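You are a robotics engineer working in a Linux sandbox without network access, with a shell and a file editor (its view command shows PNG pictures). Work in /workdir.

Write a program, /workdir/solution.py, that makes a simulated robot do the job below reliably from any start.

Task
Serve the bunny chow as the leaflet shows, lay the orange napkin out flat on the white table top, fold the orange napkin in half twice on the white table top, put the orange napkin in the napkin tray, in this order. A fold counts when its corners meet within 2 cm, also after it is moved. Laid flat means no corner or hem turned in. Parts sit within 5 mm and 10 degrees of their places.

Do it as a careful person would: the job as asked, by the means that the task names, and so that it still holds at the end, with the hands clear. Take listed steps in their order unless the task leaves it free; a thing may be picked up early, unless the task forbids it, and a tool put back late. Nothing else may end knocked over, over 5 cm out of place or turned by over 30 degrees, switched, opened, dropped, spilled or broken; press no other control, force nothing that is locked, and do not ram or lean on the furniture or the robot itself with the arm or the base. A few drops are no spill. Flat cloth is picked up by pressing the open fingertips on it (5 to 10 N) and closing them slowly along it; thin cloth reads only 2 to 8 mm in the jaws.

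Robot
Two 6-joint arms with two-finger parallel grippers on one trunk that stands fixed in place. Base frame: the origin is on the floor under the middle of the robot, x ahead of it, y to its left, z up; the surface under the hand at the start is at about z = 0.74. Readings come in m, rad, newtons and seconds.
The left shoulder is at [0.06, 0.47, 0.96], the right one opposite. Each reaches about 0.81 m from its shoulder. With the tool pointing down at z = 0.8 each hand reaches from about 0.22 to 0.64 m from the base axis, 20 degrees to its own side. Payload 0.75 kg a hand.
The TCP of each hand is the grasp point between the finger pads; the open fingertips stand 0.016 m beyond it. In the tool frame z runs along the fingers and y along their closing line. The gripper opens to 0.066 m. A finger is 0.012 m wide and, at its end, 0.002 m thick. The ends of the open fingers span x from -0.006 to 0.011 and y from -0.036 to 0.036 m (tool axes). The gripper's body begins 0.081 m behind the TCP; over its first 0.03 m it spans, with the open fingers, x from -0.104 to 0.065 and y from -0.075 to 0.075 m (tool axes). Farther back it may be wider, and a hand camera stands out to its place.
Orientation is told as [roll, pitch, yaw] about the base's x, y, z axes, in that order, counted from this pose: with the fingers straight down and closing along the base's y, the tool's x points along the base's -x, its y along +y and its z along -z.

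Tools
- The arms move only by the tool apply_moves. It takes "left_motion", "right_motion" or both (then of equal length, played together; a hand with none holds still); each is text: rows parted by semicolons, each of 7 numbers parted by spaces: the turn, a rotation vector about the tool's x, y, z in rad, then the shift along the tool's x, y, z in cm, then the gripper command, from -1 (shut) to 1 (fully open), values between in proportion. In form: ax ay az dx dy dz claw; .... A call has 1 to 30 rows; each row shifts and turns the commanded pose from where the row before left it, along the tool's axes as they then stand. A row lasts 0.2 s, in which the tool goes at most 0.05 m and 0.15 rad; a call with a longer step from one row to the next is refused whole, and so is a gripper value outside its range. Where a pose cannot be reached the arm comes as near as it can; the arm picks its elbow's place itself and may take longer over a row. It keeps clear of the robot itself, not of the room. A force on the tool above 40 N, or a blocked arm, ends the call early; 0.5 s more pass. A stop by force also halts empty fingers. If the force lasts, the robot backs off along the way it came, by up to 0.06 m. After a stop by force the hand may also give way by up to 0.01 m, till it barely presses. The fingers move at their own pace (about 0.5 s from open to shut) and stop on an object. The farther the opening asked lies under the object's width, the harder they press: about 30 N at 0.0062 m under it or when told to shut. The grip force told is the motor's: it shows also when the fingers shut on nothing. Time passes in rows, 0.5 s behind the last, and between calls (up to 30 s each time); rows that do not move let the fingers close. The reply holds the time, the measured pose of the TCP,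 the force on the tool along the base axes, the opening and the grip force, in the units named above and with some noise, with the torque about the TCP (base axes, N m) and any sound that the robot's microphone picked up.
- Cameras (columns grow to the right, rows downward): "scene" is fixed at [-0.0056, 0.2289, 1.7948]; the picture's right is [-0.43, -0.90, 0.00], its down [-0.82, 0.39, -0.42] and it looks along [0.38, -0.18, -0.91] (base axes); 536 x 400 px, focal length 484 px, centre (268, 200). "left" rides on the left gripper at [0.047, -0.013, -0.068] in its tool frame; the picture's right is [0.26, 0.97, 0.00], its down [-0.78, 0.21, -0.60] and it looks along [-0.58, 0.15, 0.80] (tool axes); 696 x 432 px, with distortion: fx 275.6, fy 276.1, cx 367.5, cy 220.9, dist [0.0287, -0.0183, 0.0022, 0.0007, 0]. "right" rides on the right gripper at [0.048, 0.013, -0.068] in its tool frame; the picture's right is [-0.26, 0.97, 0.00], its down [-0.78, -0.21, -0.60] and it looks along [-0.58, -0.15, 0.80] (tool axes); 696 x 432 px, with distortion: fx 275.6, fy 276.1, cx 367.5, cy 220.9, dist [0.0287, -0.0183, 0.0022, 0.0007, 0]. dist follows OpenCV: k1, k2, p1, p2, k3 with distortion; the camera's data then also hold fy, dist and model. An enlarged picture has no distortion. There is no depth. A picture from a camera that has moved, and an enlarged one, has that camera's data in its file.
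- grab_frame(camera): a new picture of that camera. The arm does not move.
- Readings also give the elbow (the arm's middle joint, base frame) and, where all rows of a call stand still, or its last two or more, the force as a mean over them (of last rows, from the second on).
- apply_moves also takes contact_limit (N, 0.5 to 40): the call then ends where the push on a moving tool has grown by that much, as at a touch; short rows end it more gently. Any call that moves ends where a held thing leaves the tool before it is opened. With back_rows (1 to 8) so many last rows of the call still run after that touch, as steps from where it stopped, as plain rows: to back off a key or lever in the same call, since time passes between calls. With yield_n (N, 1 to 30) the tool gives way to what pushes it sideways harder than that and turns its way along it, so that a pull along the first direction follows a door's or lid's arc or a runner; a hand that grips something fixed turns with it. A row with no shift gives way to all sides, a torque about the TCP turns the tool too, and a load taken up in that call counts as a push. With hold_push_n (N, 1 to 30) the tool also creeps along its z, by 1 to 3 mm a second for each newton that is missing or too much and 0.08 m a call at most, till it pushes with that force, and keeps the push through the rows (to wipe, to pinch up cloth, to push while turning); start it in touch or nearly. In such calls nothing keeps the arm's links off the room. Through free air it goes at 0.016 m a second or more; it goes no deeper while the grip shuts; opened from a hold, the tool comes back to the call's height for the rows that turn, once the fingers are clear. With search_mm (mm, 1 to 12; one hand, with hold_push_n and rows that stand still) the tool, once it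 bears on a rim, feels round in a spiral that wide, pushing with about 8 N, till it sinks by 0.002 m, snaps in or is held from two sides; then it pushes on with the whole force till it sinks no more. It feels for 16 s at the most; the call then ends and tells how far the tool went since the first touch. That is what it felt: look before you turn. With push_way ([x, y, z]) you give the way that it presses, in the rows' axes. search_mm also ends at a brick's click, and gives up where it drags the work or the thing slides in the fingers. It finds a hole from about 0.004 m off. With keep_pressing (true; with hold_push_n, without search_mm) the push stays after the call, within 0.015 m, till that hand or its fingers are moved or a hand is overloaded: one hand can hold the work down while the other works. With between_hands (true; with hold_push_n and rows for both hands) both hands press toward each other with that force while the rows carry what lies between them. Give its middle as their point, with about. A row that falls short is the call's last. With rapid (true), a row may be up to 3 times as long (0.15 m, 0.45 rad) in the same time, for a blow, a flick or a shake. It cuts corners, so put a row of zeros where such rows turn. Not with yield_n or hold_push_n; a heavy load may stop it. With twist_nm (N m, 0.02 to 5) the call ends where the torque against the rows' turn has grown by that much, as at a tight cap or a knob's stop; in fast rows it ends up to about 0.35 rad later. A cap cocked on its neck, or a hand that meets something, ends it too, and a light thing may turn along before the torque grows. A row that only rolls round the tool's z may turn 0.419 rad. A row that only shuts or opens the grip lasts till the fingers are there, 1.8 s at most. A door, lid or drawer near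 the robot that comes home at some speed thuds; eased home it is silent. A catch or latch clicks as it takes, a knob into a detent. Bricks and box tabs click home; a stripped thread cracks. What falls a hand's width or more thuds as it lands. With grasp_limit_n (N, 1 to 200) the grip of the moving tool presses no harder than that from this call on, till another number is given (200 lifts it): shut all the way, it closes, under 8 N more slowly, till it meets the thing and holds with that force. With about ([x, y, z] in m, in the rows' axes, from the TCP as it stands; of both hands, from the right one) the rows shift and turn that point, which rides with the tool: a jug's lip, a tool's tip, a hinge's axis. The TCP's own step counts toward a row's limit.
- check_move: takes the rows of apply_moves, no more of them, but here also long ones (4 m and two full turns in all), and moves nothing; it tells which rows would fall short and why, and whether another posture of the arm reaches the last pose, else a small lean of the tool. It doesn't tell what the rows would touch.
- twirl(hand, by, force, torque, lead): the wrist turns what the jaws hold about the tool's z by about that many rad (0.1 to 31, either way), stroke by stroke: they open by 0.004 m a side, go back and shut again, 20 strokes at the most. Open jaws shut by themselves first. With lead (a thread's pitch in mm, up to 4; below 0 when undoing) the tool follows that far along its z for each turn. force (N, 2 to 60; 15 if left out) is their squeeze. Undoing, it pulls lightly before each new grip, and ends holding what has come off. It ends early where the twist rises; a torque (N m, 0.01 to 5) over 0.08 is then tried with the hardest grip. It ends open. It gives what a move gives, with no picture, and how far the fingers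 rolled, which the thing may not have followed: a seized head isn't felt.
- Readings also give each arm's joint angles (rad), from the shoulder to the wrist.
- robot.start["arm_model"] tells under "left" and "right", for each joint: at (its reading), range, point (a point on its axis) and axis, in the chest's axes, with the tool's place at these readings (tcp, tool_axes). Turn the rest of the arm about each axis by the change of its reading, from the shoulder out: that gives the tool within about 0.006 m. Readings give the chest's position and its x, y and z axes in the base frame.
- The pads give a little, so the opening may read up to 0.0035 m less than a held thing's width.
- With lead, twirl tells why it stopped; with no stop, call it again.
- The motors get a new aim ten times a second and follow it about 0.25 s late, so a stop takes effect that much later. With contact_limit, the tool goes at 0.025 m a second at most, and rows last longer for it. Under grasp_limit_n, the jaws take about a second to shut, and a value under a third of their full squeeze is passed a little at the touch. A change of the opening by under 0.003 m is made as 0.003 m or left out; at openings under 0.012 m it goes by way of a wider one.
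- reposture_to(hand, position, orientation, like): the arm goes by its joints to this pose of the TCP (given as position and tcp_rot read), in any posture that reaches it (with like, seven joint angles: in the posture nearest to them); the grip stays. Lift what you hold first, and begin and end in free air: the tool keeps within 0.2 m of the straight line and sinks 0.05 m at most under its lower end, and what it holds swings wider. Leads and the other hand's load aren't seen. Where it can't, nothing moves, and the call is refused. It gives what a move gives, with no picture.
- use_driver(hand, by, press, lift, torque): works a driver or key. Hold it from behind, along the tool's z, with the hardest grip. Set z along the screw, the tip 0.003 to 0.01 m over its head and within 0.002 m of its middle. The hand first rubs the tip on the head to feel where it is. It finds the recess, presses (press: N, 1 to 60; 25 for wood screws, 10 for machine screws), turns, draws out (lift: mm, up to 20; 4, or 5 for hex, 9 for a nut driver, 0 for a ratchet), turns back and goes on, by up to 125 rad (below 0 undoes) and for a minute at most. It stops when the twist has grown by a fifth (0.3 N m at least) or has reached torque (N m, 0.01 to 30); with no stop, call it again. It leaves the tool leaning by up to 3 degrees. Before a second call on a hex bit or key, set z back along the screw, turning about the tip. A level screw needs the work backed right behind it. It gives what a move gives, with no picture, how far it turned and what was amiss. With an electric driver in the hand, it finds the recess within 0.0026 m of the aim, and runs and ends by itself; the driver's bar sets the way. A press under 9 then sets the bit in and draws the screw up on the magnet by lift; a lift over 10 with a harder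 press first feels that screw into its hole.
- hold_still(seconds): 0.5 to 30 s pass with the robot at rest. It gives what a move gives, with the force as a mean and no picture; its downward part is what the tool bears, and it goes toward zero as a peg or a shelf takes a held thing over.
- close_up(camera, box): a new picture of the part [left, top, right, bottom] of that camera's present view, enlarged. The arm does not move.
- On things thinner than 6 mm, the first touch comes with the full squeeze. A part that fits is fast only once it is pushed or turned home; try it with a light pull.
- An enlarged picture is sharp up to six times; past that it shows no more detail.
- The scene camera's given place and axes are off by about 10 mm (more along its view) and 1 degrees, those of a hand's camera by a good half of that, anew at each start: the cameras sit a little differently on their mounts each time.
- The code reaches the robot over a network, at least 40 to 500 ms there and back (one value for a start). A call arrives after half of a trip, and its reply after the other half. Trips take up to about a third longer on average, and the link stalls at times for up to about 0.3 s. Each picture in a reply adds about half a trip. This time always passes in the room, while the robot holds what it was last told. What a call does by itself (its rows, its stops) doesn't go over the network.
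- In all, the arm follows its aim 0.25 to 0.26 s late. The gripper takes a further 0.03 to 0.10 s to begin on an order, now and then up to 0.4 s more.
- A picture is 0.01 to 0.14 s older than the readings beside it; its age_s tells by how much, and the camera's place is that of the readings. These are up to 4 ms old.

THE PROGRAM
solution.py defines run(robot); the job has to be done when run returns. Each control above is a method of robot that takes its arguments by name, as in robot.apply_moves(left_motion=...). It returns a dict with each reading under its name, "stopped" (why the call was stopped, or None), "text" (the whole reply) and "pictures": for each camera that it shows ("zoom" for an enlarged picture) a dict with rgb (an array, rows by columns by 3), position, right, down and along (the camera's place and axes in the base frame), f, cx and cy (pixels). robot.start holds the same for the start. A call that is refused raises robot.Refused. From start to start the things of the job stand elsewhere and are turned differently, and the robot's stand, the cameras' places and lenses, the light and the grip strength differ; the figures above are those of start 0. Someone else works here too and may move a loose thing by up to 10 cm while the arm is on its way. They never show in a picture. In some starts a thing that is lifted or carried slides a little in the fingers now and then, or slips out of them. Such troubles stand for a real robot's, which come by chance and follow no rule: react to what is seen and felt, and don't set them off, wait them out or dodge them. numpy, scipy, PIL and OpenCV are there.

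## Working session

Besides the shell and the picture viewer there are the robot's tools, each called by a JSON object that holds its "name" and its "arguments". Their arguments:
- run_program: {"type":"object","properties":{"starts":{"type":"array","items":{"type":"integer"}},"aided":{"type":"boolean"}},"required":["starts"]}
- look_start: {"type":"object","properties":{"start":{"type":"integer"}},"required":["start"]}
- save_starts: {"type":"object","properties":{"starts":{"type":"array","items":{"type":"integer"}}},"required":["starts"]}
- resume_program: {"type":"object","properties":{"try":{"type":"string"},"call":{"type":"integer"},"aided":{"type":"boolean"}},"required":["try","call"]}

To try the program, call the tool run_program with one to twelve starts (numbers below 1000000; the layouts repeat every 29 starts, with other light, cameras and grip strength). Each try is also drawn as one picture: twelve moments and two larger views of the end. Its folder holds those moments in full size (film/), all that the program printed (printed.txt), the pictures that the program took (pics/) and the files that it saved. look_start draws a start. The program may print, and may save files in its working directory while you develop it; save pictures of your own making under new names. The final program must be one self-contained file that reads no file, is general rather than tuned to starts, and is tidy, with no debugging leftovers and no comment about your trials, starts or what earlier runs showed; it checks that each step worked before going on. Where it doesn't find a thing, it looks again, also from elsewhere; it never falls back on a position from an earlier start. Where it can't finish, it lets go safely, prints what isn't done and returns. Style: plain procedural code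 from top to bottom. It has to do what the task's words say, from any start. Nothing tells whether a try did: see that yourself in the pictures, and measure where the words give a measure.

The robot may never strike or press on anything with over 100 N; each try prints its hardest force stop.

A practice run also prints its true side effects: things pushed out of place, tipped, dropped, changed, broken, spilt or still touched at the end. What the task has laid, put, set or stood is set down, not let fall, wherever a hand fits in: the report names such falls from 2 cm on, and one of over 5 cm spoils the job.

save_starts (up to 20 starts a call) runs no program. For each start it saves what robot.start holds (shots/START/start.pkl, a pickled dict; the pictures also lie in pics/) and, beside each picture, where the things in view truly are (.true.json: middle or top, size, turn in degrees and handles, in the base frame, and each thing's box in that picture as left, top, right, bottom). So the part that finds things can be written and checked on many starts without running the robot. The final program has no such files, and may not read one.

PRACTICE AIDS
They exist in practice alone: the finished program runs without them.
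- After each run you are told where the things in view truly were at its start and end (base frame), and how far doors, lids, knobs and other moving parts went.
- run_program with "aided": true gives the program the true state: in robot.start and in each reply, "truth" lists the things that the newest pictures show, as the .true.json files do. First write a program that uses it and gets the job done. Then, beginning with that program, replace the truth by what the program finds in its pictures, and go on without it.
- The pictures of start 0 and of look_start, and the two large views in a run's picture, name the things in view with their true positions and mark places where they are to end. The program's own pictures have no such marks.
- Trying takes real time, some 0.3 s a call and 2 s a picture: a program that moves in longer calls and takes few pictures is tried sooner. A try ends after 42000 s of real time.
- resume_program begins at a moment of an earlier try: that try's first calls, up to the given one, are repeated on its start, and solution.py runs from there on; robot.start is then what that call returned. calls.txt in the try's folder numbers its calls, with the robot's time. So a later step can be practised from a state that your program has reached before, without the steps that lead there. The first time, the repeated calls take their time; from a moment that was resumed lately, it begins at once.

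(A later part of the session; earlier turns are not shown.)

```bash
cd /workdir && cat src/p5_serve.py
```

```text
# ---------------------------------------------------------------- finding things

def find_cloth(views, low, high, step=0.003):
    """The outline of the largest piece of orange cloth in this area."""
    points = at_height(grid(low, high, step), TABLE + 0.002)
    mask = np.nan_to_num(from_above(views, [likeness(view, "cloth") for view in views], points)) > 0.5
    for name in PLACE:
        if name in PATCH:
            mask &= distance_to(name, points)[0] > 0
    mask = cv2.morphologyEx(mask.astype(np.uint8), cv2.MORPH_OPEN, np.ones((3, 3), np.uint8))
    loops = cv2.findContours(mask, cv2.RETR_EXTERNAL, cv2.CHAIN_APPROX_NONE)[0]
    loop = max(loops, key=cv2.contourArea, default=None)
    if loop is None or cv2.contourArea(loop) * step ** 2 < 0.007:
        return None
    return points[loop[:, 0, 1], loop[:, 0, 0], :2]


def find_table_edge(views):
    """Where the table top begins, on the robot's side."""
    points = at_height(grid((0.1, -0.4), (0.45, 0.4), 0.003), TABLE)
    share = np.nan_to_num(from_above(views, [likeness(view, "table") for view in views], points)).mean(1)
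    return points[np.argmax(share > 0.6 * share.max()), 0, 0]


def find_things(views):
    """Find the leaflet, the table's edge, the loose parts and the napkin in pictures of the whole table."""
    if "leaflet" not in PLACE:
        place, score = find_leaflet(views)
        if score > 0.25:
            PLACE["leaflet"] = place
    JOB["edge"] = find_table_edge(views)
    loose = [name for name in SEATS if name not in JOB["done"]]
    for name in loose:
        PLACE.pop(name, None)
        LEVEL.pop(name, None)
    for name in loose:
        place, score = spot(views, name, (0.15, -0.75), (0.75, 0.4), avoid=[thing for thing in PLACE if thing in PATCH])
        if score > 0.35:
            PLACE[name] = place
    JOB["cloth"] = find_cloth(views, (0.15, -0.4), (0.8, 0.7))
    if JOB["cloth"] is not None:
        PLACE["heap"] = np.r_[JOB["cloth"].mean(0), 0.0]


def look_for(name):
    """Search for a part that is not where it was: first around there, then all over the table."""
    if name in PLACE:
        view = look_at(nearer_hand(PLACE[name]), PLACE[name], 0.3)
        measure(view, "board", 0.0)
        for level in (0.0, BOARD_TOP):
            LEVEL[name] = level
            if measure(view, name, 0.14, tilt=0.1) and (distance_to("board", at_height(PLACE[name], 0.0))[0] < 0) == (level > 0):
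                return True
    for shift in (0.03, -0.04):
        for hand in HANDS:
            travel(hand, overview_poses(hand, shift * SIDE[hand])[0])
        find_things(overview(HANDS, shift))
        if name in PLACE and measure(look_at(nearer_hand(PLACE[name]), PLACE[name], 0.22), name, 0.04):
            return True
    return False


# ---------------------------------------------------------------- planning the grasps

GRIP = {"loaf": 9, "plug": 6, "chutney": 20, "carrot": 20, "raita": 20, "spoon": 20}
BREAD = ("loaf", "plug")
HOVER = 0.05


def seat_of(name):
    """Where a part belongs, as [x, y, yaw]; the plug goes by the loaf that it closes."""
    if name == "plug":
        return PLACE["loaf"]
    return np.r_[laid(SEATS[name][:2], PLACE["board"]), PLACE["board"][2]]


def grasps_of(name):
    """Ways to hold a part, as rows of the hand's pose in the part's frame and the width held."""
    pitches, across = np.arange(-0.8, 0.81, 0.1), [-np.pi / 2, np.pi / 2]
    if name == "loaf":
        return combinations([0], [0], [0.04], [-0.07, 0, 0.07], pitches, across, [0.058])
    if name == "plug":
        return np.vstack([combinations([0], [0], [0.0155], [-0.12, 0, 0.12], pitches, yaws, [width])
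                          for yaws, width in ((across, 0.04), ([0, np.pi], 0.056))])
    if name == "spoon":
        return np.vstack([combinations([-0.04, -0.028, -0.015, 0.0], [0], [0.0028 + 0.01 * roll ** 2], [roll], pitches, [0, np.pi], [0.011])
                          for roll in (-0.4, -0.3, -0.15, 0, 0.15, 0.3, 0.4)])
    return combinations([0], [0], [0.017], [0], pitches, np.arange(24) * np.pi / 12, [0.0415])


def wide_enough(width):
    return np.minimum(OPENING, width + np.where(width < 0.02, 0.013, 0.02))


def holding_poses(hand, grasps, places, level):
    xy = places[..., :2] + grasps[..., :1] * way(places[..., 2])
    angles = grasps[..., 3:6] + places[..., 2:] * [0, 0, 1]
    return unwound(hand, np.concatenate([at_height(xy, TABLE + level + grasps[..., 2]), angles], -1))


def awkwardness(hand, poses, openings, skip):
    """The cost of working at these poses: 100 or more where they are out of reach or touch something."""
    cost = np.maximum(strain(hand, poses), strain(hand, backed(poses, HOVER)) / 2) + strain(hand, raised(poses, HOVER)) // 100 * 2
    cost[cost >= 50] = 200.0
    for opening in np.unique(openings):
        these = (cost < 50) & (openings == opening)
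        room = np.minimum(*(clearance(p[these], hand_points(opening), skip) for p in (poses, backed(poses, 0.025))))
        cost[these] += np.clip(1 - room / 0.014, 0, 9) ** 2 * 6 + 100 * (room < 0)
    return cost


def seat_choices(name):
    """Rows of the turns about the vertical, and about the spoon's handle, that a part may have over its seat."""
    turns = np.arange(0, 2 * np.pi, PERIOD.get(name, np.pi / 12))
    return combinations(turns, np.arange(-0.4, 0.41, 0.1) if name == "spoon" else [0.0])


def seat_costs(hand, name, grasps):
    """For each of these grasps and each seat choice, the cost of putting the part in its seat."""
    costs = []
    for yaw, roll in seat_choices(name):
        poses = holding_poses(hand, grasps, seat_of(name) + [0, 0, yaw], SEATS[name][2] + 0.004 * (name == "spoon"))
        poses[:, 3] += roll * np.cos(grasps[:, 5])
        costs.append(awkwardness(hand, poses, grasps[:, 6] + 0.007, (name, "board") + ("loaf",) * (name == "plug")) + 5 * abs(roll))
    return np.array(costs).T


def lean_costs(hand, grasps):
    return 6 * np.abs(grasps[:, 3]) + 2 * np.abs(grasps[:, 4]) + (hand == "left") + (grasps[:, 6] == 0.056)


def pick_choices(hand, name):
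    """The best grasps for a part where it lies, and their costs."""
    grasps, level = grasps_of(name), LEVEL.get(name, 0.0)
    under = ["board"] * (level > 0) + ["loaf"] * (level > 0.03)
    poses = holding_poses(hand, grasps, PLACE[name], level)
    cost = awkwardness(hand, poses, wide_enough(grasps[:, 6]), [name] + under) + lean_costs(hand, grasps)
    best = np.argsort(cost)[:60]
    return grasps[best], cost[best]


def plan_part(name):
    """The cost, hand and grasp of the best way to take a part straight to its seat."""
    plans = []
    for hand in HANDS:
        grasps, cost = pick_choices(hand, name)
        cost = cost + seat_costs(hand, name, grasps).min(1)
        plans.append((cost.min(), hand, grasps[cost.argmin()], None))
    return min(plans, key=lambda plan: plan[0])


def plan_relay(name):
    """The cost, hand, grasp and free place for a part that must be put down and taken anew on its way."""
    steps = np.arange(-0.175, 0.18, 0.025)
    places = PLACE[name] + combinations(steps, steps, np.arange(12) * np.pi / 6)
    points = at_height(places[:, None, :2] + np.linspace(-1, 1, 3)[:, None] * SIZE[name][0] * way(places[:, None, 2]), TABLE)
    room = [distance_to(thing, points)[0] for thing in PLACE if thing in SIZE and thing != name] + [points[..., 0] - JOB["edge"]]
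    if JOB["cloth"] is not None:
        room.append(length(points[..., None, :2] - JOB["cloth"][::4]).min(-1))
    room = np.min(room, axis=(0, 2)) - SIZE[name][1]
    places, onward = places[room > 0.015], []
    for hand in HANDS:
        grasps = grasps_of(name)[grasps_of(name)[:, 5] < np.pi + 0.1]
        cost = seat_costs(hand, name, grasps).min(1) + lean_costs(hand, grasps)
        onward += [cost[i] + 2 * strain(hand, holding_poses(hand, grasps[i], places, 0.0)) for i in np.argsort(cost)[:40]]
    onward = np.min(onward, 0) + 60 * np.maximum(0.05 - room[room > 0.015], 0)
    plans = [(200.0, None, None, None)]
    for hand in HANDS:
        for grasp, cost in list(zip(*pick_choices(hand, name)))[:8]:
            few = np.argsort(onward + strain(hand, holding_poses(hand, grasp, places, 0.0)))[:30]
            poses = holding_poses(hand, grasp, places[few], 0.0)
            cost = cost + onward[few] + awkwardness(hand, poses, np.full(len(few), grasp[6] + 0.01), [name])
            plans.append((cost.min(), hand, grasp, places[few[cost.argmin()]]))
    return min(plans, key=lambda plan: plan[0])


# ---------------------------------------------------------------- serving

def draw_out_board():
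    """If a seat lies too near the robot's deck, grip the board between two hollows and draw it out a little."""
    start = PLACE["board"]
    for pull in (0.0, 0.015, 0.03, 0.042):
        PLACE["board"] = start + [pull, 0, 0]
        upright = {name: grasps_of(name)[np.abs(grasps_of(name)[:, 3:5]).sum(1) < 0.01] for name in ("loaf", "chutney", "spoon")}
        if all(min(seat_costs(hand, name, grasps[:12]).min() for hand in HANDS) < 1.2 for name, grasps in upright.items()):
            break
    PLACE["board"] = start
    if not pull:
        return
    hand = "right"
    measure(look_at(hand, start, 0.3), "board", 0.14)
    pairs = np.array([(seat_of(a)[:2], seat_of(b)[:2]) for a in DISHES for b in DISHES if a != b])
    poses = unwound(hand, np.c_[at_height(pairs.mean(1), TABLE + 0.0105), np.zeros((6, 2)), heading(pairs[:, 0] - pairs[:, 1]) + np.pi / 2])
    pose = poses[(awkwardness(hand, poses, np.full(6, 0.056), ["board"]) - poses[:, 0]).argmin()]
    travel(hand, raised(pose, 0.04), 0.056)
    lower({hand: pose}, [0.02, 0.008, 0.0])
    set_opening([hand], 0.0, grasp_limit_n=25)
    set_opening([hand], 0.0)
    print('   board grip', gap(hand), pull)  #D
    creep({hand: pose + [pull, 0, 0, 0, 0, 0]}, pace=0.005)
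    let_go(hand, 0.04)
    measure(look_at(hand, start + [pull, 0, 0], 0.3), "board", 0.06)
    print('   board', PLACE['board'] - start)  #D


def let_go(hand, width):
    """Open the fingers and draw back; where they catch in a hollow, ease them out of it first."""
    opening, start = min(OPENING, width + 0.008), where(hand)
    for rise in (0.005, 0.01, 0.015):
        set_opening([hand], opening, 2)
        if gap(hand) < opening - 0.003:
            set_opening([hand], opening, 2)
        if gap(hand) > opening - 0.003:
            break
        print('   CAUGHT', gap(hand))  #D
        set_opening([hand], 0.0)
        creep({hand: raised(start, rise)})
    else:
        set_opening([hand], opening, 2)
    glide({hand: backed(ARM[hand]["goal"], HOVER + 0.02)}, pace=0.012)
    renew_aim(hand)


def pick_up(name, hand, grasp):
    """Take a part with this grasp.  Gives its origin and axes in the tool's frame, or None."""
    level, above = LEVEL.get(name, 0.0), SIZE[name][3] - grasp[2]
    planned = holding_poses(hand, grasp, PLACE[name], level)
    park(other(hand))
    travel(hand, backed(planned, HOVER + above), OPENING)
    fit = measure(look(hand), name, 0.03, tilt=0.1 if level and name != "plug" else 0.008)
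    if not fit:
        look_for(name)
        return None
    pose = holding_poses(hand, grasp, PLACE[name], level)
    if length(pose[:2] - planned[:2]) > 0.015 or abs(pose[5] - planned[5]) > 0.25:
        return None
    if level:
        pose[:2] += fit["axes"][:2, 2] * (grasp[2] + above / 2)
        pose[2] = max(pose[2], TABLE + BOARD_TOP + 0.001)
    glide({hand: backed(pose, above + 0.024)}, pace=0.012, opening=wide_enough(grasp[6]))
    for back in (above + 0.012, above / 4 + 0.003, 0.0):
        creep({hand: backed(pose, back)})
    trim([hand], 0.002, 2)
    set_opening([hand], 0.0, grasp_limit_n=GRIP[name])
    set_opening([hand], 0.0)
    print('   grip', name, hand, grasp.round(2), gap(hand), JOB['reply'][hand + '_grasp_force'], ((where(hand) - pose) * 1e3).round(1)[:3])  #D
    if not grasp[6] * (0.7 if name in BREAD else 1.0) - 0.004 < gap(hand) < grasp[6] + 0.005:
        let_go(hand, grasp[6])
        return None
    now = where(hand)
    origin, axes = attitude(now).T @ (body_of(name)[1] - now[:3]), attitude(now).T @ fit["axes"]
    origin[1] = -grasp[2] * axes[1, 2]
    LEVEL.pop(name, None)
    glide({hand: raised(pose, 0.035)}, pace=0.012)
    return None if has_lost(hand, name, grasp) else (origin, axes)


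def pose_for(hand, hold, place, level, roll=0.0):
    """The hand's pose at which what it holds is at this place."""
    axes, pivot = turn(2, place[2]) @ turn(0, roll), np.array([0, 0, 0.006])
    tool = axes @ hold[1].T
    return make_pose(hand, at_height(place, TABLE + level) + pivot - axes @ pivot - tool @ hold[0], tool)


def see_held(view, name, hold, width):
    """Fit the part between the fingers, which squash the bread.  Gives its origin and axes in the tool's frame."""
    tip, tool = view["tool"]
    closing = np.abs(hold[1][1])
    squash = 1 - closing ** 2 * (1 - view["gap"] / width) * (name in BREAD)
    fits = [fit_shape(view, lambda eye: edges_of(name, eye / squash) * np.r_[squash, squash, 1, 1, 1],
                      tip + tool @ (hold[0] + shift), tool @ hold[1], np.r_[0.004 - 0.003 * closing, 0.015 + 0.05 * closing],
                      reaches=(16, 10, 6, 4, 3))
            for shift in ([0, 0, 0], [0, 0, 0.007], [0.005, 0, 0], [-0.005, 0, 0])]
    fit = max(fits, key=lambda fit: fit["met"] * (1.15 if fit is fits[0] else 1))
    print('   held', name, fit['met'], round(fit['share'], 2), ((tool.T @ (fit["origin"] - tip) - hold[0]) * 1e3).round(1), np.degrees(spin_of(tool.T @ fit['axes'] @ hold[1].T)).round(1))  #D
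    return (tool.T @ (fit["origin"] - tip), tool.T @ fit["axes"]) if fit["share"] > 0.45 and fit["met"] > 20 else hold


def held_body(view, name, hold):
    tip, tool = view["tool"]
    return [(name, tip + tool @ hold[0], tool @ hold[1])]


def load_of(name, hold):
    """What travel() has to know of a held part."""
    points = np.vstack([at_height(loop[::4], z) for rings in BODIES[name] for loop, z in rings])
    return dict(load=hold[0] + points @ hold[1].T, skip=[name], pace=0.025)


def has_lost(hand, name, grasp):
    """True if the part has left the fingers; it is then thought to lie under them."""
    if gap(hand) > grasp[6] / 2:
        return False
    print('   LOST', name, where(hand))  #D
    PLACE[name] = np.r_[where(hand)[:2], PLACE[name][2]]
    glide({hand: raised(where(hand), 0.03)})
    renew_aim(hand)
    look_for(name)
    return True


def wiggle(hand):
    """Circle the fingertips from the wrist, so that a part that rests on the rim of its seat slips in."""
    pose, steps = ARM[hand]["goal"], np.arange(1, 19)
    arm = attitude(pose)[:, 2] * (WRIST + TIP[2])
    swings = [spin(at_height(size * way(angle), 0.0)) for size, angle in zip(np.interp(steps, [0, 9, 16, 18], [0.012, 0.028, 0.028, 0]), steps * 0.85)]
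    play({hand: [np.r_[make_pose(hand, pose[:3] + swing @ arm - arm, swing @ attitude(pose)), 0.0] for swing in swings]})


def see_board_past(hand, name, hold):
    """Measure the board, looking past the part in the hand."""
    for aside in (0.12, -0.12, 0.0):
        view = look_at(hand, PLACE["board"][:2] + [0, aside], 0.28, **load_of(name, hold))
        held = held_body(view, name, hold)
        fit = measure(view, "board", 0.0, held) or measure(view, "board", 0.14, held)
        if fit:
            return fit
    return None


def aim_at_seat(name, hand, grasp, hold):
    """Carry the held part over its seat and aim it by sight.  Gives the pose in which it
    will sit, its turn there and how it lies in the hand, or None if it is lost on the way."""
    seen = None
    for _ in range(3):
        yaw, roll = seat_choices(name)[seat_costs(hand, name, grasp[None])[0].argmin()]
        planned = pose_for(hand, hold, seat_of(name) + [0, 0, yaw], SEATS[name][2], roll)
        travel(hand, raised(planned, 0.035 if name == "plug" else 0.05), **load_of(name, hold))
        if has_lost(hand, name, grasp):
            return None
        view = look(hand)
        hold = see_held(view, name, hold, grasp[6])
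        seen = measure(view, "board", 0.0, held_body(view, name, hold)) or seen
        if name == "plug":
            seen = measure(view, "loaf", 0.0, held_body(view, name, hold)) or seen
        pose = pose_for(hand, hold, seat_of(name) + [0, 0, yaw], SEATS[name][2], roll)
        print('   aim', ((pose - planned) * 1e3).round(1), seen and (seen['met'], round(float(seen['share']), 2))); aim_truth(view, name, hold)  #D
        if not seen:
            seen = see_board_past(hand, name, hold)
        elif length(pose[:2] - planned[:2]) < 0.015:
            break
    # The fingertips stay above the rim of the seat.
    pose[2] = max(pose[2], TABLE + (SEATS["loaf"][2] + SIZE["loaf"][3] + 0.005 if name == "plug" else BOARD_TOP))
    return pose, yaw, hold


def went_in(name, hand, grasp, hold, pose):
    """Ease the held part into its seat.  False if it is felt or seen to catch on the rim."""
    for height in (0.006, 0.0015):
        creep({hand: raised(pose, height)})
    if name != "plug":
        press([hand], 3.0, 0.007)
        print('   pressed', ((where(hand) - pose) * 1e3).round(1)[:3], round(push_felt(hand), 1), end='')  #D
        wiggle(hand)
    print('   end', ((where(hand) - pose) * 1e3).round(1)[:3], round(push_felt(hand), 1))  #D
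    high = where(hand)[2] - pose[2]
    if name == "spoon":
        return creep({hand: raised(where(hand), 0.002)})
    if name in DISHES:
        return high < 0.0035
    origin, axes = see_held(look(hand), name, hold, grasp[6])
    seat_truth(name)  #D
    return high < 0.006 and length(spin_of(axes @ hold[1].T)[:2]) < 0.07


def put_in_seat(name, hand, grasp, hold):
    """Set the held part down in its seat, aiming anew where it catches.  False if it is lost on the way."""
    for tries_left in (2, 1, 0):
        aim = aim_at_seat(name, hand, grasp, hold)
        if aim is None:
            return False
        pose, yaw, hold = aim
        lower({hand: pose}, [0.028, 0.02, 0.012])
        trim([hand], 0.0007)
        if has_lost(hand, name, grasp):
            return False
        if went_in(name, hand, grasp, hold, pose) or not tries_left:
            break
        glide({hand: raised(pose, 0.03)}, pace=0.012)
    LEVEL[name], PLACE[name] = SEATS[name][2], seat_of(name) + [0, 0, yaw]
    let_go(hand, grasp[6])
    return True


def put_aside(name, hand, grasp, hold, place):
    pose = pose_for(hand, hold, place, 0.0)
    travel(hand, raised(pose, 0.03), **load_of(name, hold))
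    if not has_lost(hand, name, grasp):
        lower({hand: pose}, [0.012, 0.002])
        press([hand], 2.0, 0.01)
        PLACE[name] = place
        let_go(hand, grasp[6])


def misfit(hand, name):
    """Look at a part on the board.  Under 1 if it sits well in its seat."""
    set_opening([hand], OPENING)
    for distance in (0.0, 0.2, 0.27):
        view = look_at(hand, seat_of(name), distance) if distance else look(hand)
        base = measure(view, "board", distance / 5)
        if name == "plug":
            base = measure(view, "loaf", 0.0)
            PLACE[name][:2] = PLACE["loaf"][:2]
        fit = measure(view, name, 0.0, tilt=0.008 if name == "plug" else 0.15)
        if base and fit:
            turned = wrap(PLACE[name][2] - seat_of(name)[2], PERIOD.get(name, 1e-9))
            high = (fit["origin"][2] - base["origin"][2] - SEATS[name][2]) * (name != "plug")
            print('   seen', (own_frame(seat_of(name), PLACE[name]) * 1e3).round(1), 'yaw %.1f high %.1f tilt %.1f share %.2f' % (np.degrees(turned), high * 1e3, np.degrees(np.arccos(fit['axes'][2, 2])), fit['share']), distance)  #D
            aside, lean = length(PLACE[name][:2] - seat_of(name)[:2]), length(fit["axes"][:2, 2])
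            if name == "spoon":
                return max(aside / 0.0046, abs(turned) / 0.12, high / 0.006, lean / 0.13)
            return max(aside / 0.0035, abs(turned) / 0.1, high / 0.0028, lean / 0.055)
    look_for(name)
    return 9.0


def serve(name):
    """Bring one part to its seat.  True once it is seen to sit there."""
    puts = 0
    for _ in range(12):
        if name not in PLACE and not look_for(name):
            return False
        part, (cost, hand, grasp, place) = name, plan_part(name)
        if cost > 12:
            cost, hand, grasp, place = min(plan_relay(name), (cost + 2, hand, grasp, place), key=lambda plan: plan[0])
        neighbours = [thing for thing in SEATS if thing in PLACE and thing != name and thing not in JOB["done"]]
        if cost > 100 and neighbours:
            part = min(neighbours, key=lambda thing: length(PLACE[thing][:2] - PLACE[name][:2]))
            cost, hand, grasp, place = plan_relay(part)
        if cost > 100:
            return False
        hold = pick_up(part, hand, grasp)
        if hold and place is not None:
            put_aside(part, hand, grasp, hold, place)
        elif hold and put_in_seat(name, hand, grasp, hold):
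            puts += 1
            r = misfit(hand, name)
            seat_truth(name)  #D
            if r < (1.0 if puts < 3 else 1.8):
                return True
    return False
```

```bash
cd /workdir && cat src/p3_survey.py; grep -n "^def \|^[A-Z_, ]* = " src/p2_sight.py
```

```text
# ---------------------------------------------------------------- calibration

FAULT_SPREAD = np.r_[0.02, 0.012, 0.012, 0.05, 0.04, 0.06, 0.008, 0.008, 0.008, [0.012] * 3, [0.01] * 3]
LOOSE = np.array([0.03, 0.03, 0.02, 0.1, 0.1, 0.15])


def finger_edges():
    rows = []
    for sign in (-1, 1):
        end, near, far = (finger_points(OPENING, sign, back) for back in (0.0, 0.03, 0.045))
        for a, b, count in ((near[0], end[0], 14), (end[1], end[2], 7), (end[2], far[2], 14)):
            points = a + np.linspace(0.15, 0.85, count)[:, None] * (b - a)
            rows.append(np.c_[points, np.tile(np.r_[sign * unit(b - a), -4, 0, 0], (count, 1))])
    return np.vstack(rows)


def sighting(view, name, fit, floor):
    """A fit, kept as the shape's pose in the camera's frame with a matrix that weighs errors in it."""
    spread = np.linalg.inv(fit["information"] + np.diag(1 / LOOSE ** 2)) + np.diag(np.square(floor))
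    return dict(hand=view["hand"], joints=view["joints"], name=name, weigh=np.linalg.inv(np.linalg.cholesky(spread)),
                origin=view["axes"].T @ (fit["origin"] - view["eye"]), axes=view["axes"].T @ fit["axes"])


def sight_fingers(hand, views):
    """Find the open fingers, which stay dark in all pictures; they show where the camera truly sits."""
    tone = np.zeros_like(views[0]["tone"])
    tone[..., 0] = np.minimum(np.max([view["tone"][..., 0] for view in views], 0), 0.7)
    view = dict(views[0], tone=tone, eye=ARM[hand]["mount"][0], axes=ARM[hand]["mount"][1])
    edges, shifts = finger_edges(), np.arange(-0.03, 0.0301, 0.002)
    shifts = np.stack(np.meshgrid(shifts, shifts, shifts), -1).reshape(-1, 1, 3)
    pixels = project(view, edges[:, :3] + shifts)
    across = 4 * unit(project(view, edges[:, :3] + 0.001 * edges[:, 3:6] + shifts) - pixels)[..., ::-1] * [-1, 1]
    light = cv2.GaussianBlur(tone[..., 0], (0, 0), 2.5)
    score = (sample(light, pixels + across, 0.3) - sample(light, pixels - across, 0.3)).mean(1)
    fit = fit_shape(view, lambda eye: edges, shifts[score.argmax(), 0], np.eye(3), [0.01] * 3 + [0.012] * 3,
                    free=view["inside"] > 0)
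    return [sighting(view, "fingers", fit, [0.0001] * 3 + [0.004, 0.004, 0.002])] if fit["share"] > 0.7 else []


def calibrate(sightings):
    """Find both arms' faults, with the places of the board and the tray, from all sightings.
    Gives each sighting's remaining error."""
    names = sorted({s["name"] for s in sightings} - {"fingers"})

    def errors(x):
        rows = []
        for s in sightings:
            fault = x[:15] if s["hand"] == "left" else x[15:30]
            if s["name"] == "fingers":
                tool = origin, axes = np.zeros(3), np.eye(3)
            else:
                tool = true_tool(s["hand"], s["joints"], fault)
                origin, axes = lying_at(x[30:].reshape(-1, 3)[names.index(s["name"])])
            eye, camera = camera_at(s["hand"], *tool, fault)
            rows.append(s["weigh"] @ np.r_[axes.T @ (eye + camera @ s["origin"] - origin), spin_of(axes.T @ camera @ s["axes"])])
        return np.array(rows)

    def cost(x):
        rows = errors(x)
        return np.r_[(rows / (1 + (rows ** 2).sum(1, keepdims=True) / 25) ** 0.25).ravel(), x[:30] / np.tile(FAULT_SPREAD, 2)]

    start = np.concatenate([ARM[hand]["fault"] for hand in HANDS] + [PLACE[name] for name in names])
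    x = least_squares(cost, start, x_scale=0.01, max_nfev=20, ftol=1e-4).x
    for hand, fault in zip(HANDS, (x[:15], x[15:30])):
        aimed = joints_for(hand, ARM[hand]["goal"])
        ARM[hand]["fault"] = fault
        tcp, axes = true_tool(hand, aimed, fault)
        ARM[hand]["goal"] = make_pose(hand, tcp + axes @ TIP, axes)
    PLACE.update(zip(names, x[30:].reshape(-1, 3)))
    return length(errors(x))


def sight_things(view):
    """Measure the board and the tray in one picture, near where they are thought to lie."""
    found = []
    for name, period, floor in (("board", np.pi, [0.0003] * 3 + [0.002] * 3), ("tray", np.pi / 2, [0.001] * 3 + [0.006] * 3)):
        if shown(view, outline(name)) > 0.45 and length(view["eye"][:2] - PLACE[name][:2]) < 0.33:
            guess, _ = spot([view], name, PLACE[name][:2] - 0.04, PLACE[name][:2] + 0.04)
            guess[2] = PLACE[name][2] + wrap(guess[2] - PLACE[name][2], period)
            fits = [fit_thing(view, name, *lying_at(place), LOOSE, reaches=(16, 10, 6, 3, 2, 2)) for place in (PLACE[name], guess)]
            fit = max(fits, key=lambda fit: fit["met"])
            if fit["met"] > (110 if name == "board" else 80) and fit["share"] > 0.55:
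                found.append(sighting(view, name, fit, floor))
    return found


def aim_camera(hand, target, distance, angles):
    """Poses with these angles that show the target in the free part of the hand's picture."""
    poses = np.c_[np.zeros((len(angles), 3)), angles]
    axes = attitude(poses)
    offset, mounted = camera_at(hand, np.zeros(3), np.eye(3), ARM[hand]["fault"])
    ray = mounted @ unit(np.array([0.0, -0.42, 1.0]))
    poses[:, :3] = target - axes @ (offset + distance * ray - TIP)
    return poses


def calibration_poses(hand, name, count):
    """Poses as unlike each other as may be, all of which show this thing."""
    target = at_height(PLACE[name], TABLE)
    angles = np.stack(np.meshgrid([-0.35, 0, 0.35], np.arange(-0.7, 0.6, 0.2),
                                  bearing(hand, target) + np.arange(-1.8, 1.9, 0.45)), -1).reshape(-1, 3)
    poses = np.vstack([aim_camera(hand, target, distance, angles) for distance in (0.26, 0.33)])
    poses = poses[reachable(hand, poses) & (poses[:, 2] > 0.9) & (poses[:, 0] > 0.22) & (poses[:, 0] < 0.44)]
    joints = joints_for(hand, poses) * [2, 2, 2, 1, 1, 0.6]
    chosen = [int(np.abs(poses[:, 3:5]).sum(1).argmin())] if len(poses) else []
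    while 0 < len(chosen) < min(count, len(poses)):
        chosen.append(int(length(joints[:, None] - joints[chosen]).min(1).argmax()))
    return list(poses[chosen][np.argsort(poses[chosen, 5])])


def overview_poses(hand, shift):
    side = SIDE[hand]
    return [np.array([x, side * y + shift, z, 0.0, pitch, -0.26 * side])
            for x, y, z, pitch in ((0.28, 0.3, 1.06, 0.15), (0.39, 0.22, 1.06, 0.05), (0.46, 0.32, 1.06, -0.15))]


def overview(hands, shift):
    """Pictures of the whole table from high up."""
    views = []
    for step in range(3):
        glide({hand: overview_poses(hand, shift * SIDE[hand])[step] for hand in hands}, opening=OPENING)
        views += [look(hand) for hand in hands]
    return views


def find_board_and_tray(views):
    """Find both roughly, and which way round the board lies."""
    for name in ("board", "tray"):
        PLACE[name], score = spot(views, name, (0.15, -0.7), (0.65, 0.8))
        if score < 0.25:
            return False
    PLACE["board"] = max((PLACE["board"] + [0, 0, half] for half in (0, np.pi)), key=lambda place: sum(
        fit_thing(view, "board", *lying_at(place), LOOSE, reaches=(10, 6, 3, 2))["met"] for view in views))
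    return True


def survey(shift):
    """Look over the table and calibrate both arms on the fingers, the board and the tray.
    Gives the pictures taken, or none if they do not agree."""
    views = overview(HANDS, shift)
    for hand in HANDS:
        ARM[hand]["white"] = np.median([view["white"] for view in views if view["hand"] == hand], 0)
    sightings = [s for hand in HANDS for s in sight_fingers(hand, [view for view in views if view["hand"] == hand])]
    if sightings:
        calibrate(sightings)
    if not find_board_and_tray([place_view(view) for view in views]):
        return []
    sightings += [s for view in views for s in sight_things(view)]
    for plan in ({"right": ("board", 6), "left": ("tray", 4)}, {"left": ("board", 4)}):
        if sightings:
            calibrate(sightings)
        poses = {hand: calibration_poses(hand, *plan[hand]) if hand in plan else [rest_pose(hand)] for hand in HANDS}
        for step in range(max(len(p) for p in poses.values())):
            glide({hand: poses[hand][step] for hand in HANDS if step < len(poses[hand])})
            for hand in plan:
                if step < len(poses[hand]):
                    views.append(look(hand))
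                    sightings += sight_things(views[-1])
    sound = [s for s, error in zip(sightings, calibrate(sightings)) if error < 9] if sightings else []
    if len(sound) < 0.7 * len(sightings) or any(sum(s["hand"] == hand for s in sound) < 5 for hand in HANDS):
        return []
    calibrate(sound)
    return [place_view(view) for view in views]
5:def camera_axes(picture):
10:def camera_at(hand, tcp, axes, fault):
16:def project(view, points):
21:def ground_point(view, pixels, z):
27:def sample(image, pixels, outside=np.nan):
32:def finger_points(opening, sign, back):
39:def place_view(view):
57:def table_colour(rgb, cast):
70:def make_view(hand, picture):
89:def look(hand):
101:def look_closer(view, points):
110:def shown(view, points):
115:def between(value, low, high, soft):
119:def likeness(view, stuff):
142:def grid(low, high, step):
147:def from_above(views, images, points):
159:def rounded(half_x, half_y, radius, centre=(0.0, 0.0)):
167:def circle(radius, centre=(0.0, 0.0)):
171:def edge_points(loop, contrast, step):
183:def as_seen(eye, points, z=0.0):
188:def silhouette(eye, *rings):
194:def depth_in(loop, points):
200:BOARD_TOP = 0.016
201:SPOON_SLOT = np.array([(-0.0177, -0.063), (0.0515, -0.063), (0.0515, -0.0726), (0.097, -0.0726),
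204:SEATS = {"loaf": (-0.064, 0.0, 0.009), "plug": (-0.064, 0.0, 0.06), "chutney": (0.076, 0.05, 0.009),
206:DISHES = ("chutney", "carrot", "raita")
208:SIZE = {"board": (0.112, 0.083, 0.01, BOARD_TOP), "tray": (0.1025, 0.1025, 0.012, 0.028),
212:FOOTPRINT = {name: rounded(*size[:3]) for name, size in SIZE.items()}
213:PERIOD = {"board": np.pi, "tray": np.pi / 2, "loaf": np.pi, "plug": np.pi, "spoon": 2 * np.pi}
214:CAVITY = rounded(0.022, 0.03, 0.0001)
215:HANDLE = np.array([(-0.0555, -1.0), (-0.02, -1.0), (0.018, -0.8), (0.018, 0.8), (-0.02, 1.0), (-0.0555, 1.0)])
216:BOWL = circle(1.0) * [0.0205, 0.015]
218:BODIES = {"board": [[(FOOTPRINT["board"], 0.0), (FOOTPRINT["board"], BOARD_TOP)]],
226:ANY_WAY = (np.nan,) * 3
227:FILLING = {"chutney": (-2.5, 3, 0), "carrot": (-1, 5, 0), "raita": (2, -4, 6)}
230:def edges_of(name, eye, bread=ANY_WAY):
255:def find_edges(view, tone, points, directions, contrasts, reach):
275:def fit_shape(view, shape, origin, axes, spread, reaches=(8, 4, 2, 2), free=None):
302:def fit_thing(view, name, origin, axes, spread, **options):
307:def lying_at(place):
311:def laid(loop, place):
316:def outline(name):
320:def place_of(fit):
325:PATCH = {"board": ("dark wood", BOARD_TOP, [FOOTPRINT["board"]], "table", 0.025),
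335:def spot(views, name, low, high, level=0.0, avoid=()):
360:def without(view, bodies):
372:def body_of(name):
377:def measure(view, name, reach, held=(), tilt=0.008):
396:def on_board():
400:def settle(name, place):
409:def own_frame(place, points):
413:def distance_to(name, points):
422:LEAFLET_HALF, LEAFLET_HEIGHT, LEAFLET_SLOPE = 0.21, 0.265, 0.45
425:def before_leaflet(points):
429:def behind_leaflet(eye, points):
437:def find_leaflet(views):
```

```bash
cd /workdir && for r in 068_start8 071_start4; do echo == $r; sed -n '/NAPKIN/,$p' runs/$r/dev.txt | grep -v "stop:\|slide\|push" | cut -c1-200; done; ls runs | tail -30 | tr '\n' ' '
```

```text
== 068_start8
NAPKIN spot [0.42 0.03] 0.18100000000000008 [ 0.6099 -0.157  -0.02  ]
LAY share 0.257 [0.47 0.   0.86 0.  ] 439,205,0 402,144,18 460,46,1 534,232,2 open 0.27 top 67 d01,12,23,30,02,13 [74, 115, 200, 99, 160, 159]
   corner left [-0.002  0.002  0.     0.04 ]
   corner right [-0.002  0.     0.     0.005]
   take {'left': array([ 0.5106,  0.2262,  0.74  ,  0.    , -0.45  , -1.8178]), 'right': array([ 0.4585,  0.0715,  0.74  ,  0.    , -0.675 ,  0.5746])}
   touch [(array([ 3.6, -2.1,  4.3]), 6.6), (array([3.6, 3.2, 5.5]), 7.2)] gap [0.0022, 0.0025]
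   span 0.28651673328018706 [0.0019, 0.0022]
 318,154,50 299,-115,54 307,-128,308 313,167,291 open 0.08 top 316 d01,12,23,30,02,13 [270, 254, 296, 241, 382, 369]
 280,162,1 288,-125,1 534,-124,9 548,167,1 open 0.9 top 18 d01,12,23,30,02,13 [287, 246, 291, 268, 383, 391]
LAY share 0.920 [0.57 0.87 0.93 0.66] 291,161,1 297,-127,1 571,-131,1 580,157,2 open 0.96 top 11 d01,12,23,30,02,13 [288, 274, 288, 289, 405, 401]
   stroke left 0.9 [0.5751 0.1499] [0.0172 0.0103]
LAY share 0.933 [0.76 0.93 0.97 0.62] 295,165,1 297,-125,1 574,-132,1 587,162,1 open 0.96 top 10 d01,12,23,30,02,13 [290, 277, 294, 292, 407, 408]
   stroke right 1.2 [ 0.5693 -0.1216] [ 0.0124 -0.0157]
LAY share 0.941 [0.72 0.88 0.93 0.71] 298,164,1 295,-124,1 579,-140,1 592,154,1 open 0.97 top 8 d01,12,23,30,02,13 [288, 284, 294, 294, 414, 407]
checkpoint flat call 390 time 626.4
   fold costs [np.float64(0.4), np.float64(124.3)]
   corner left [-0.002  0.002  0.     0.055]
   corner right [0.    0.    0.    0.072]
 gap [0.0015, 0.0019]
   pinched 303,152,2 300,-120,12 557,-150,1 579,145,2 open 0.92 top 15 d01,12,23,30,02,13 [272, 259, 296, 276, 395, 385]
   lifted 365,153,68 366,-129,75 564,-149,1 578,144,3 open 0.74 top 78 d01,12,23,30,02,13 [282, 212, 293, 223, 368, 353]
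   behind left 0.0 0.19
   behind right 0.0 0.21
   apex 440,149,143 423,-133,143 570,-149,1 576,143,2 open 0.53 top 146 d01,12,23,30,02,13 [283, 205, 292, 196, 355, 346]
   late 523,144,58 505,-137,63 571,-149,1 574,142,2 open 0.5 top 67 d01,12,23,30,02,13 [282, 91, 291, 76, 302, 294]
   land left [[-0.008 -0.01   0.16   0.243]]
   land right [[ 0.008 -0.006  0.16   0.163]]
   down 540,133,25 541,-142,31 575,-150,1 574,141,2 open 0.49 top 42 d01,12,23,30,02,13 [275, 46, 291, 42, 286, 286]
   dropped 573,139,4 574,-146,11 578,-150,1 573,141,1 open 0.5 top 14 d01,12,23,30,02,13 [285, 11, 291, 4, 289, 287]
F1 share 0.482 [0.86 0.95 0.92 0.84] [292. 148. 298. 148.] 573,139,4 574,-146,11 578,-150,1 573,141,1 open 0.5 top 14 d01,12,23,30,02,13 [285, 11, 291, 4, 289, 287]
checkpoint f1 call 433 time 689.5
TURNED share 0.480 [0.89 0.86 0.98 0.74] [148. 297. 146. 294.] 571,-63,4 284,-77,11 280,-80,1 573,-62,1 open 0.51 top 14 d01,12,23,30,02,13 [287, 11, 294, 4, 292, 290]
checkpoint turned call 457 time 741.1
   fold costs [np.float64(0.8), np.float64(203.1)]
   corner left [0.    0.    0.    0.105]
   corner right [ 0.     0.     0.    -0.006]
   touch [(array([-0.6, -0.6,  4. ]), 11.4), (array([ 0.3, -1.3,  1.5]), 9.3)] gap [0.0022, 0.0031]
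   pinched 554,-65,4 293,-68,22 292,-77,1 556,-64,1 open 0.46 top 23 d01,12,23,30,02,13 [262, 23, 264, 4, 262, 264]
   lifted 554,-65,4 345,-70,81 343,-75,56 556,-64,1 open 0.38 top 84 d01,12,23,30,02,13 [223, 26, 220, 4, 218, 226]
   behind left 0.0 0.06
   behind right 0.0 0.0
   apex 554,-65,4 413,-65,152 412,-70,126 556,-64,1 open 0.27 top 155 d01,12,23,30,02,13 [204, 26, 191, 4, 187, 208]
   late 554,-65,4 494,-61,68 492,-65,43 556,-64,1 open 0.26 top 73 d01,12,23,30,02,13 [88, 25, 77, 4, 73, 91]
   land left [[ 0.004 -0.002 -0.08  -0.099]]
   land right [[0.002 0.    0.    0.075]]
   down 557,-65,3 514,-62,40 517,-65,14 559,-64,1 open 0.26 top 45 d01,12,23,30,02,13 [57, 26, 44, 3, 41, 60]
   dropped 557,-65,1 557,-62,9 543,-62,25 559,-64,1 open 0.26 top 25 d01,12,23,30,02,13 [9, 21, 29, 2, 28, 8]
F2 share 0.245 [0.91 0.67 0.75 0.69] [150. 149. 151. 145.] 557,-65,1 557,-62,9 543,-62,25 559,-64,1 open 0.26 top 25 d01,12,23,30,02,13 [9, 21, 29, 2, 28, 8]
checkpoint f2 call 493 time 799.4
SPUN share 0.243 [0.74 0.92 0.77 0.88] [146. 153. 145. 148.] 339,110,2 342,111,8 339,125,24 340,108,1 open 0.26 top 24 d01,12,23,30,02,13 [7, 21, 29, 2, 27, 8]
   carry [ 0.3869  0.2532  0.74   -0.06   -0.      0.1853] 1.232595164407831e-30 [0.3588 0.4331 0.189 ] [-0.18  0.98 -0.06]
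   touch [(array([-0.3, -0. ,  2.3]), 10.4)] gap [0.0028]
   pinched 342,123,2 344,125,7 336,149,20 342,121,1 open 0.23 top 27 d01,12,23,30,02,13 [6, 28, 34, 2, 32, 7]
   rim 312,231,2 313,235,8 305,258,17 312,229,1 open 0.19 top 80 d01,12,23,30,02,13 [7, 26, 34, 2, 32, 9]
   in 294,350,7 292,360,11 284,383,23 293,349,6 open 0.24 top 43 d01,12,23,30,02,13 [11, 27, 39, 2, 38, 12]
TRAY 294,350,7 292,359,11 285,380,23 293,349,6 open 0.25 top 30 d01,12,23,30,02,13 [10, 25, 36, 2, 35, 11]
checkpoint tray call 531 time 862.2
== 071_start4
NAPKIN spot [0.42 0.03] 0.1990000000000001 [ 0.6165 -0.1555  0.028 ] [0.4489 0.3461 0.3003]
checkpoint room call 218 time 327.1
LAY share 0.348 [0.77 0.45 0.93 0.  ] 443,140,0 389,57,21 429,-34,2 568,156,1 open 0.36 top 60 d01,12,23,30,02,13 [101, 101, 235, 126, 175, 206]
   corner left [-0.002  0.002  0.08   0.026]
   corner right [-0.002  0.002  0.     0.016]
   take {'left': array([ 0.5454,  0.1466,  0.74  ,  0.    , -0.45  , -1.6578]), 'right': array([ 0.4362, -0.0095,  0.74  ,  0.    , -0.45  ,  0.1746])}
   touch [(array([ 3.3, -2. ,  5.1]), 7.2), (array([1.1, 1.7, 3.9]), 6.5)] gap [0.0026, 0.0022]
   span 0.27853015764493366 [0.0016, 0.0018]
 348,192,57 290,-77,35 309,-119,307 322,174,300 open 0.13 top 318 d01,12,23,30,02,13 [276, 276, 293, 245, 401, 366]
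 320,208,1 258,-71,1 538,-118,11 548,173,3 open 0.92 top 20 d01,12,23,30,02,13 [286, 284, 291, 231, 392, 379]
LAY share 0.925 [0.   0.84 0.99 0.74] 301,221,1 264,-68,1 552,-110,1 580,173,1 open 0.95 top 9 d01,12,23,30,02,13 [291, 291, 284, 283, 415, 397]
   corner left [ 0.004  0.    -0.127  0.744]
   corner right [-0.002  0.004  0.    -0.221]
   take {'left': array([ 0.5565,  0.165 ,  0.74  ,  0.    , -0.45  , -1.8178]), 'right': array([ 0.5295, -0.0879,  0.74  ,  0.    , -0.525 ,  1.4546])}
   touch [(array([ 1.7, -1.7,  4.8]), 8.8), (array([1.8, 2.4, 4.2]), 7.2)] gap [0.0018, 0.002]
   span 0.2519029082772615 [0.0018, 0.0019]
 329,170,47 300,-112,53 309,-115,299 315,161,297 open 0.07 top 326 d01,12,23,30,02,13 [284, 246, 276, 251, 381, 366]
 273,171,1 286,-120,1 535,-115,5 542,159,1 open 0.91 top 27 d01,12,23,30,02,13 [291, 249, 274, 269, 388, 379]
LAY share 0.935 [0.68 0.89 0.88 0.59] 293,184,1 293,-109,1 579,-110,1 584,174,1 open 0.95 top 8 d01,12,23,30,02,13 [293, 286, 284, 291, 410, 406]
checkpoint flat call 307 time 490.1
   fold costs [np.float64(0.2), np.float64(125.7)]
   corner left [0.    0.002 0.    0.08 ]
   corner right [-0.002  0.    -0.08   0.111]
 gap [0.0018, 0.0013]
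   pinched 300,170,9 295,-105,1 575,-103,2 562,185,1 open 0.91 top 15 d01,12,23,30,02,13 [275, 280, 288, 263, 388, 394]
   lifted 360,171,76 359,-111,67 575,-103,1 565,183,1 open 0.73 top 77 d01,12,23,30,02,13 [282, 226, 286, 219, 356, 365]
L1 share 0.922 [0.83 0.69 0.91 0.69] [-14. -12. -12.  -4.] 286,184,10 280,-94,1 574,-104,3 570,183,1 open 0.95 top 10 d01,12,23,30,02,13 [278, 294, 287, 284, 407, 401]
   fold costs [np.float64(0.2), np.float64(113.0)]
   no corner left 0.89633536 [[0.289  0.1919 5.44   0.3422]]
   corner right [-0.002  0.    -0.08   0.059]
   touch [(array([ 2. , -1.4,  4.3]), 7.9), (array([ 1.4, -0.3,  2.7]), 6.8)] gap [0.0053, 0.0014]
   pinched 288,187,12 288,-92,7 543,-116,1 559,175,1 open 0.89 top 18 d01,12,23,30,02,13 [279, 256, 291, 271, 396, 380]
   lifted 346,186,78 343,-97,65 543,-116,1 560,174,1 open 0.72 top 79 d01,12,23,30,02,13 [283, 211, 290, 228, 369, 353]
   behind left 0.0 0.08
   behind right 0.0 0.0
   apex 411,182,149 417,-99,141 542,-114,1 564,173,1 open 0.49 top 151 d01,12,23,30,02,13 [281, 188, 288, 213, 356, 339]
   late 494,176,64 500,-101,55 542,-114,1 564,173,1 open 0.49 top 64 d01,12,23,30,02,13 [277, 70, 288, 94, 301, 287]
   land left [[ 0.004 -0.008  0.08  -0.016]]
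   land right [[-0.022 -0.006 -0.16  -0.001]]
   down 526,168,32 507,-108,27 542,-114,1 564,173,1 open 0.5 top 32 d01,12,23,30,02,13 [277, 44, 288, 49, 284, 288]
   dropped 561,166,17 532,-113,18 542,-116,2 566,171,1 open 0.5 top 21 d01,12,23,30,02,13 [281, 19, 288, 17, 283, 287]
L2 share 0.490 [0.62 0.9  0.88 0.77] [-0. -0.  1.  1.] 565,171,3 535,-116,15 541,-118,1 567,171,3 open 0.5 top 15 d01,12,23,30,02,13 [289, 15, 290, 2, 290, 289]
checkpoint f1 call 389 time 628.4
L2 share 0.480 [0.83 0.72 0.88 0.68] [-4. -1. -9.  1.] 574,-59,3 289,-74,15 289,-80,1 575,-60,3 open 0.5 top 15 d01,12,23,30,02,13 [286, 15, 287, 1, 286, 287]
checkpoint turned call 413 time 681.2
   fold costs [np.float64(0.8), np.float64(203.1)]
   corner left [ 0.002  0.002 -0.08   0.277]
   corner right [-0.002  0.    -0.08   0.089]
 gap [0.0031, 0.0023]
   pinched 556,-58,4 298,-73,29 297,-76,15 558,-59,3 open 0.46 top 29 d01,12,23,30,02,13 [260, 14, 262, 2, 260, 262]
   lifted 561,-58,3 357,-70,93 355,-75,77 563,-59,3 open 0.37 top 93 d01,12,23,30,02,13 [223, 17, 221, 2, 220, 225]
   behind left 0.0 0.0
   behind right 0.0 0.0
   apex 559,-59,4 420,-67,167 418,-71,150 561,-59,3 open 0.27 top 167 d01,12,23,30,02,13 [214, 18, 205, 2, 203, 216]
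   late 559,-59,4 501,-60,85 500,-64,68 560,-60,3 open 0.26 top 86 d01,12,23,30,02,13 [100, 17, 89, 2, 87, 101]
   land left [[ 0.008  0.002  0.    -0.161]]
   land right [[0.002 0.004 0.    0.168]]
   down 559,-59,3 523,-56,57 524,-60,39 560,-60,3 open 0.23 top 58 d01,12,23,30,02,13 [65, 18, 51, 1, 50, 66]
   dropped 560,-59,2 581,-58,4 562,-60,13 561,-60,1 open 0.26 top 22 d01,12,23,30,02,13 [21, 21, 12, 2, 11, 20]
L4 share 0.250 [0.5  0.83 0.56 0.34] [-11.   3.   5.  10.] 559,-59,2 581,-59,2 567,-64,9 560,-61,1 open 0.27 top 18 d01,12,23,30,02,13 [22, 16, 11, 2, 12, 21]
checkpoint f2 call 460 time 754.4
L4 share 0.250 [0.79 0.73 0.61 0.6 ] [-9.  2.  8.  9.] 472,17,2 487,2,2 474,8,10 471,16,1 open 0.27 top 17 d01,12,23,30,02,13 [21, 16, 12, 2, 12, 21]
   carry [ 0.445   0.1536  0.74   -0.06   -0.      0.7188] 1.232595164407831e-30 [0.4488 0.3455 0.2998] [-0.66  0.75 -0.06]
   touch [(array([ 2.2, -0.4,  2.9]), 8.5)] gap [0.0024]
   pinched 447,25,2 460,8,3 433,25,8 447,23,1 open 0.24 top 30 d01,12,23,30,02,13 [21, 32, 16, 2, 15, 20]
   rim 416,148,2 421,127,4 397,156,6 415,147,1 open 0.22 top 71 d01,12,23,30,02,13 [22, 38, 21, 2, 21, 21]
   in 385,265,6 389,247,9 368,279,31 387,261,6 open 0.25 top 39 d01,12,23,30,02,13 [19, 44, 36, 4, 33, 14]
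TRAY 387,260,6 390,242,9 370,273,31 388,257,6 open 0.28 top 33 d01,12,23,30,02,13 [18, 43, 35, 3, 33, 15]
checkpoint tray call 494 time 822.5
END ['loaf', 'plug', 'chutney', 'carrot', 'raita', 'spoon', 'napkin laid flat', 'first fold', 'second fold', 'napkin in the tray', 'board back in its place'] 855.1
   TRUE loaf [ 1.  -0.9] yaw 0 tilt 0 [0.749, 0.809]
   TRUE plug [ 3.  -1.9] yaw 0 tilt 0 [0.8, 0.824]
   TRUE chutney [ 0.9 -0.3] yaw 0 tilt 0 [0.749, 0.781]
   TRUE carrot [-0.1 -1.2] yaw 0 tilt 0 [0.749, 0.781]
   TRUE raita [0.9 0.2] yaw 0 tilt 0 [0.749, 0.781]
   TRUE spoon [-0.7 -1.7] yaw 0 tilt 0 [0.749, 0.761]
066_start13 067_start13 068_start8 069_start8 070_start0 070_start1 070_start10 070_start2 070_start3 070_start4 070_start5 070_start6 070_start7 070_start9 071_start0 071_start1 071_start10 071_start2 071_start3 071_start4 071_start5 071_start6 071_start7 071_start9 072_start8 073_start8 074_start8 075_start8 076_start8 077_start8 
```

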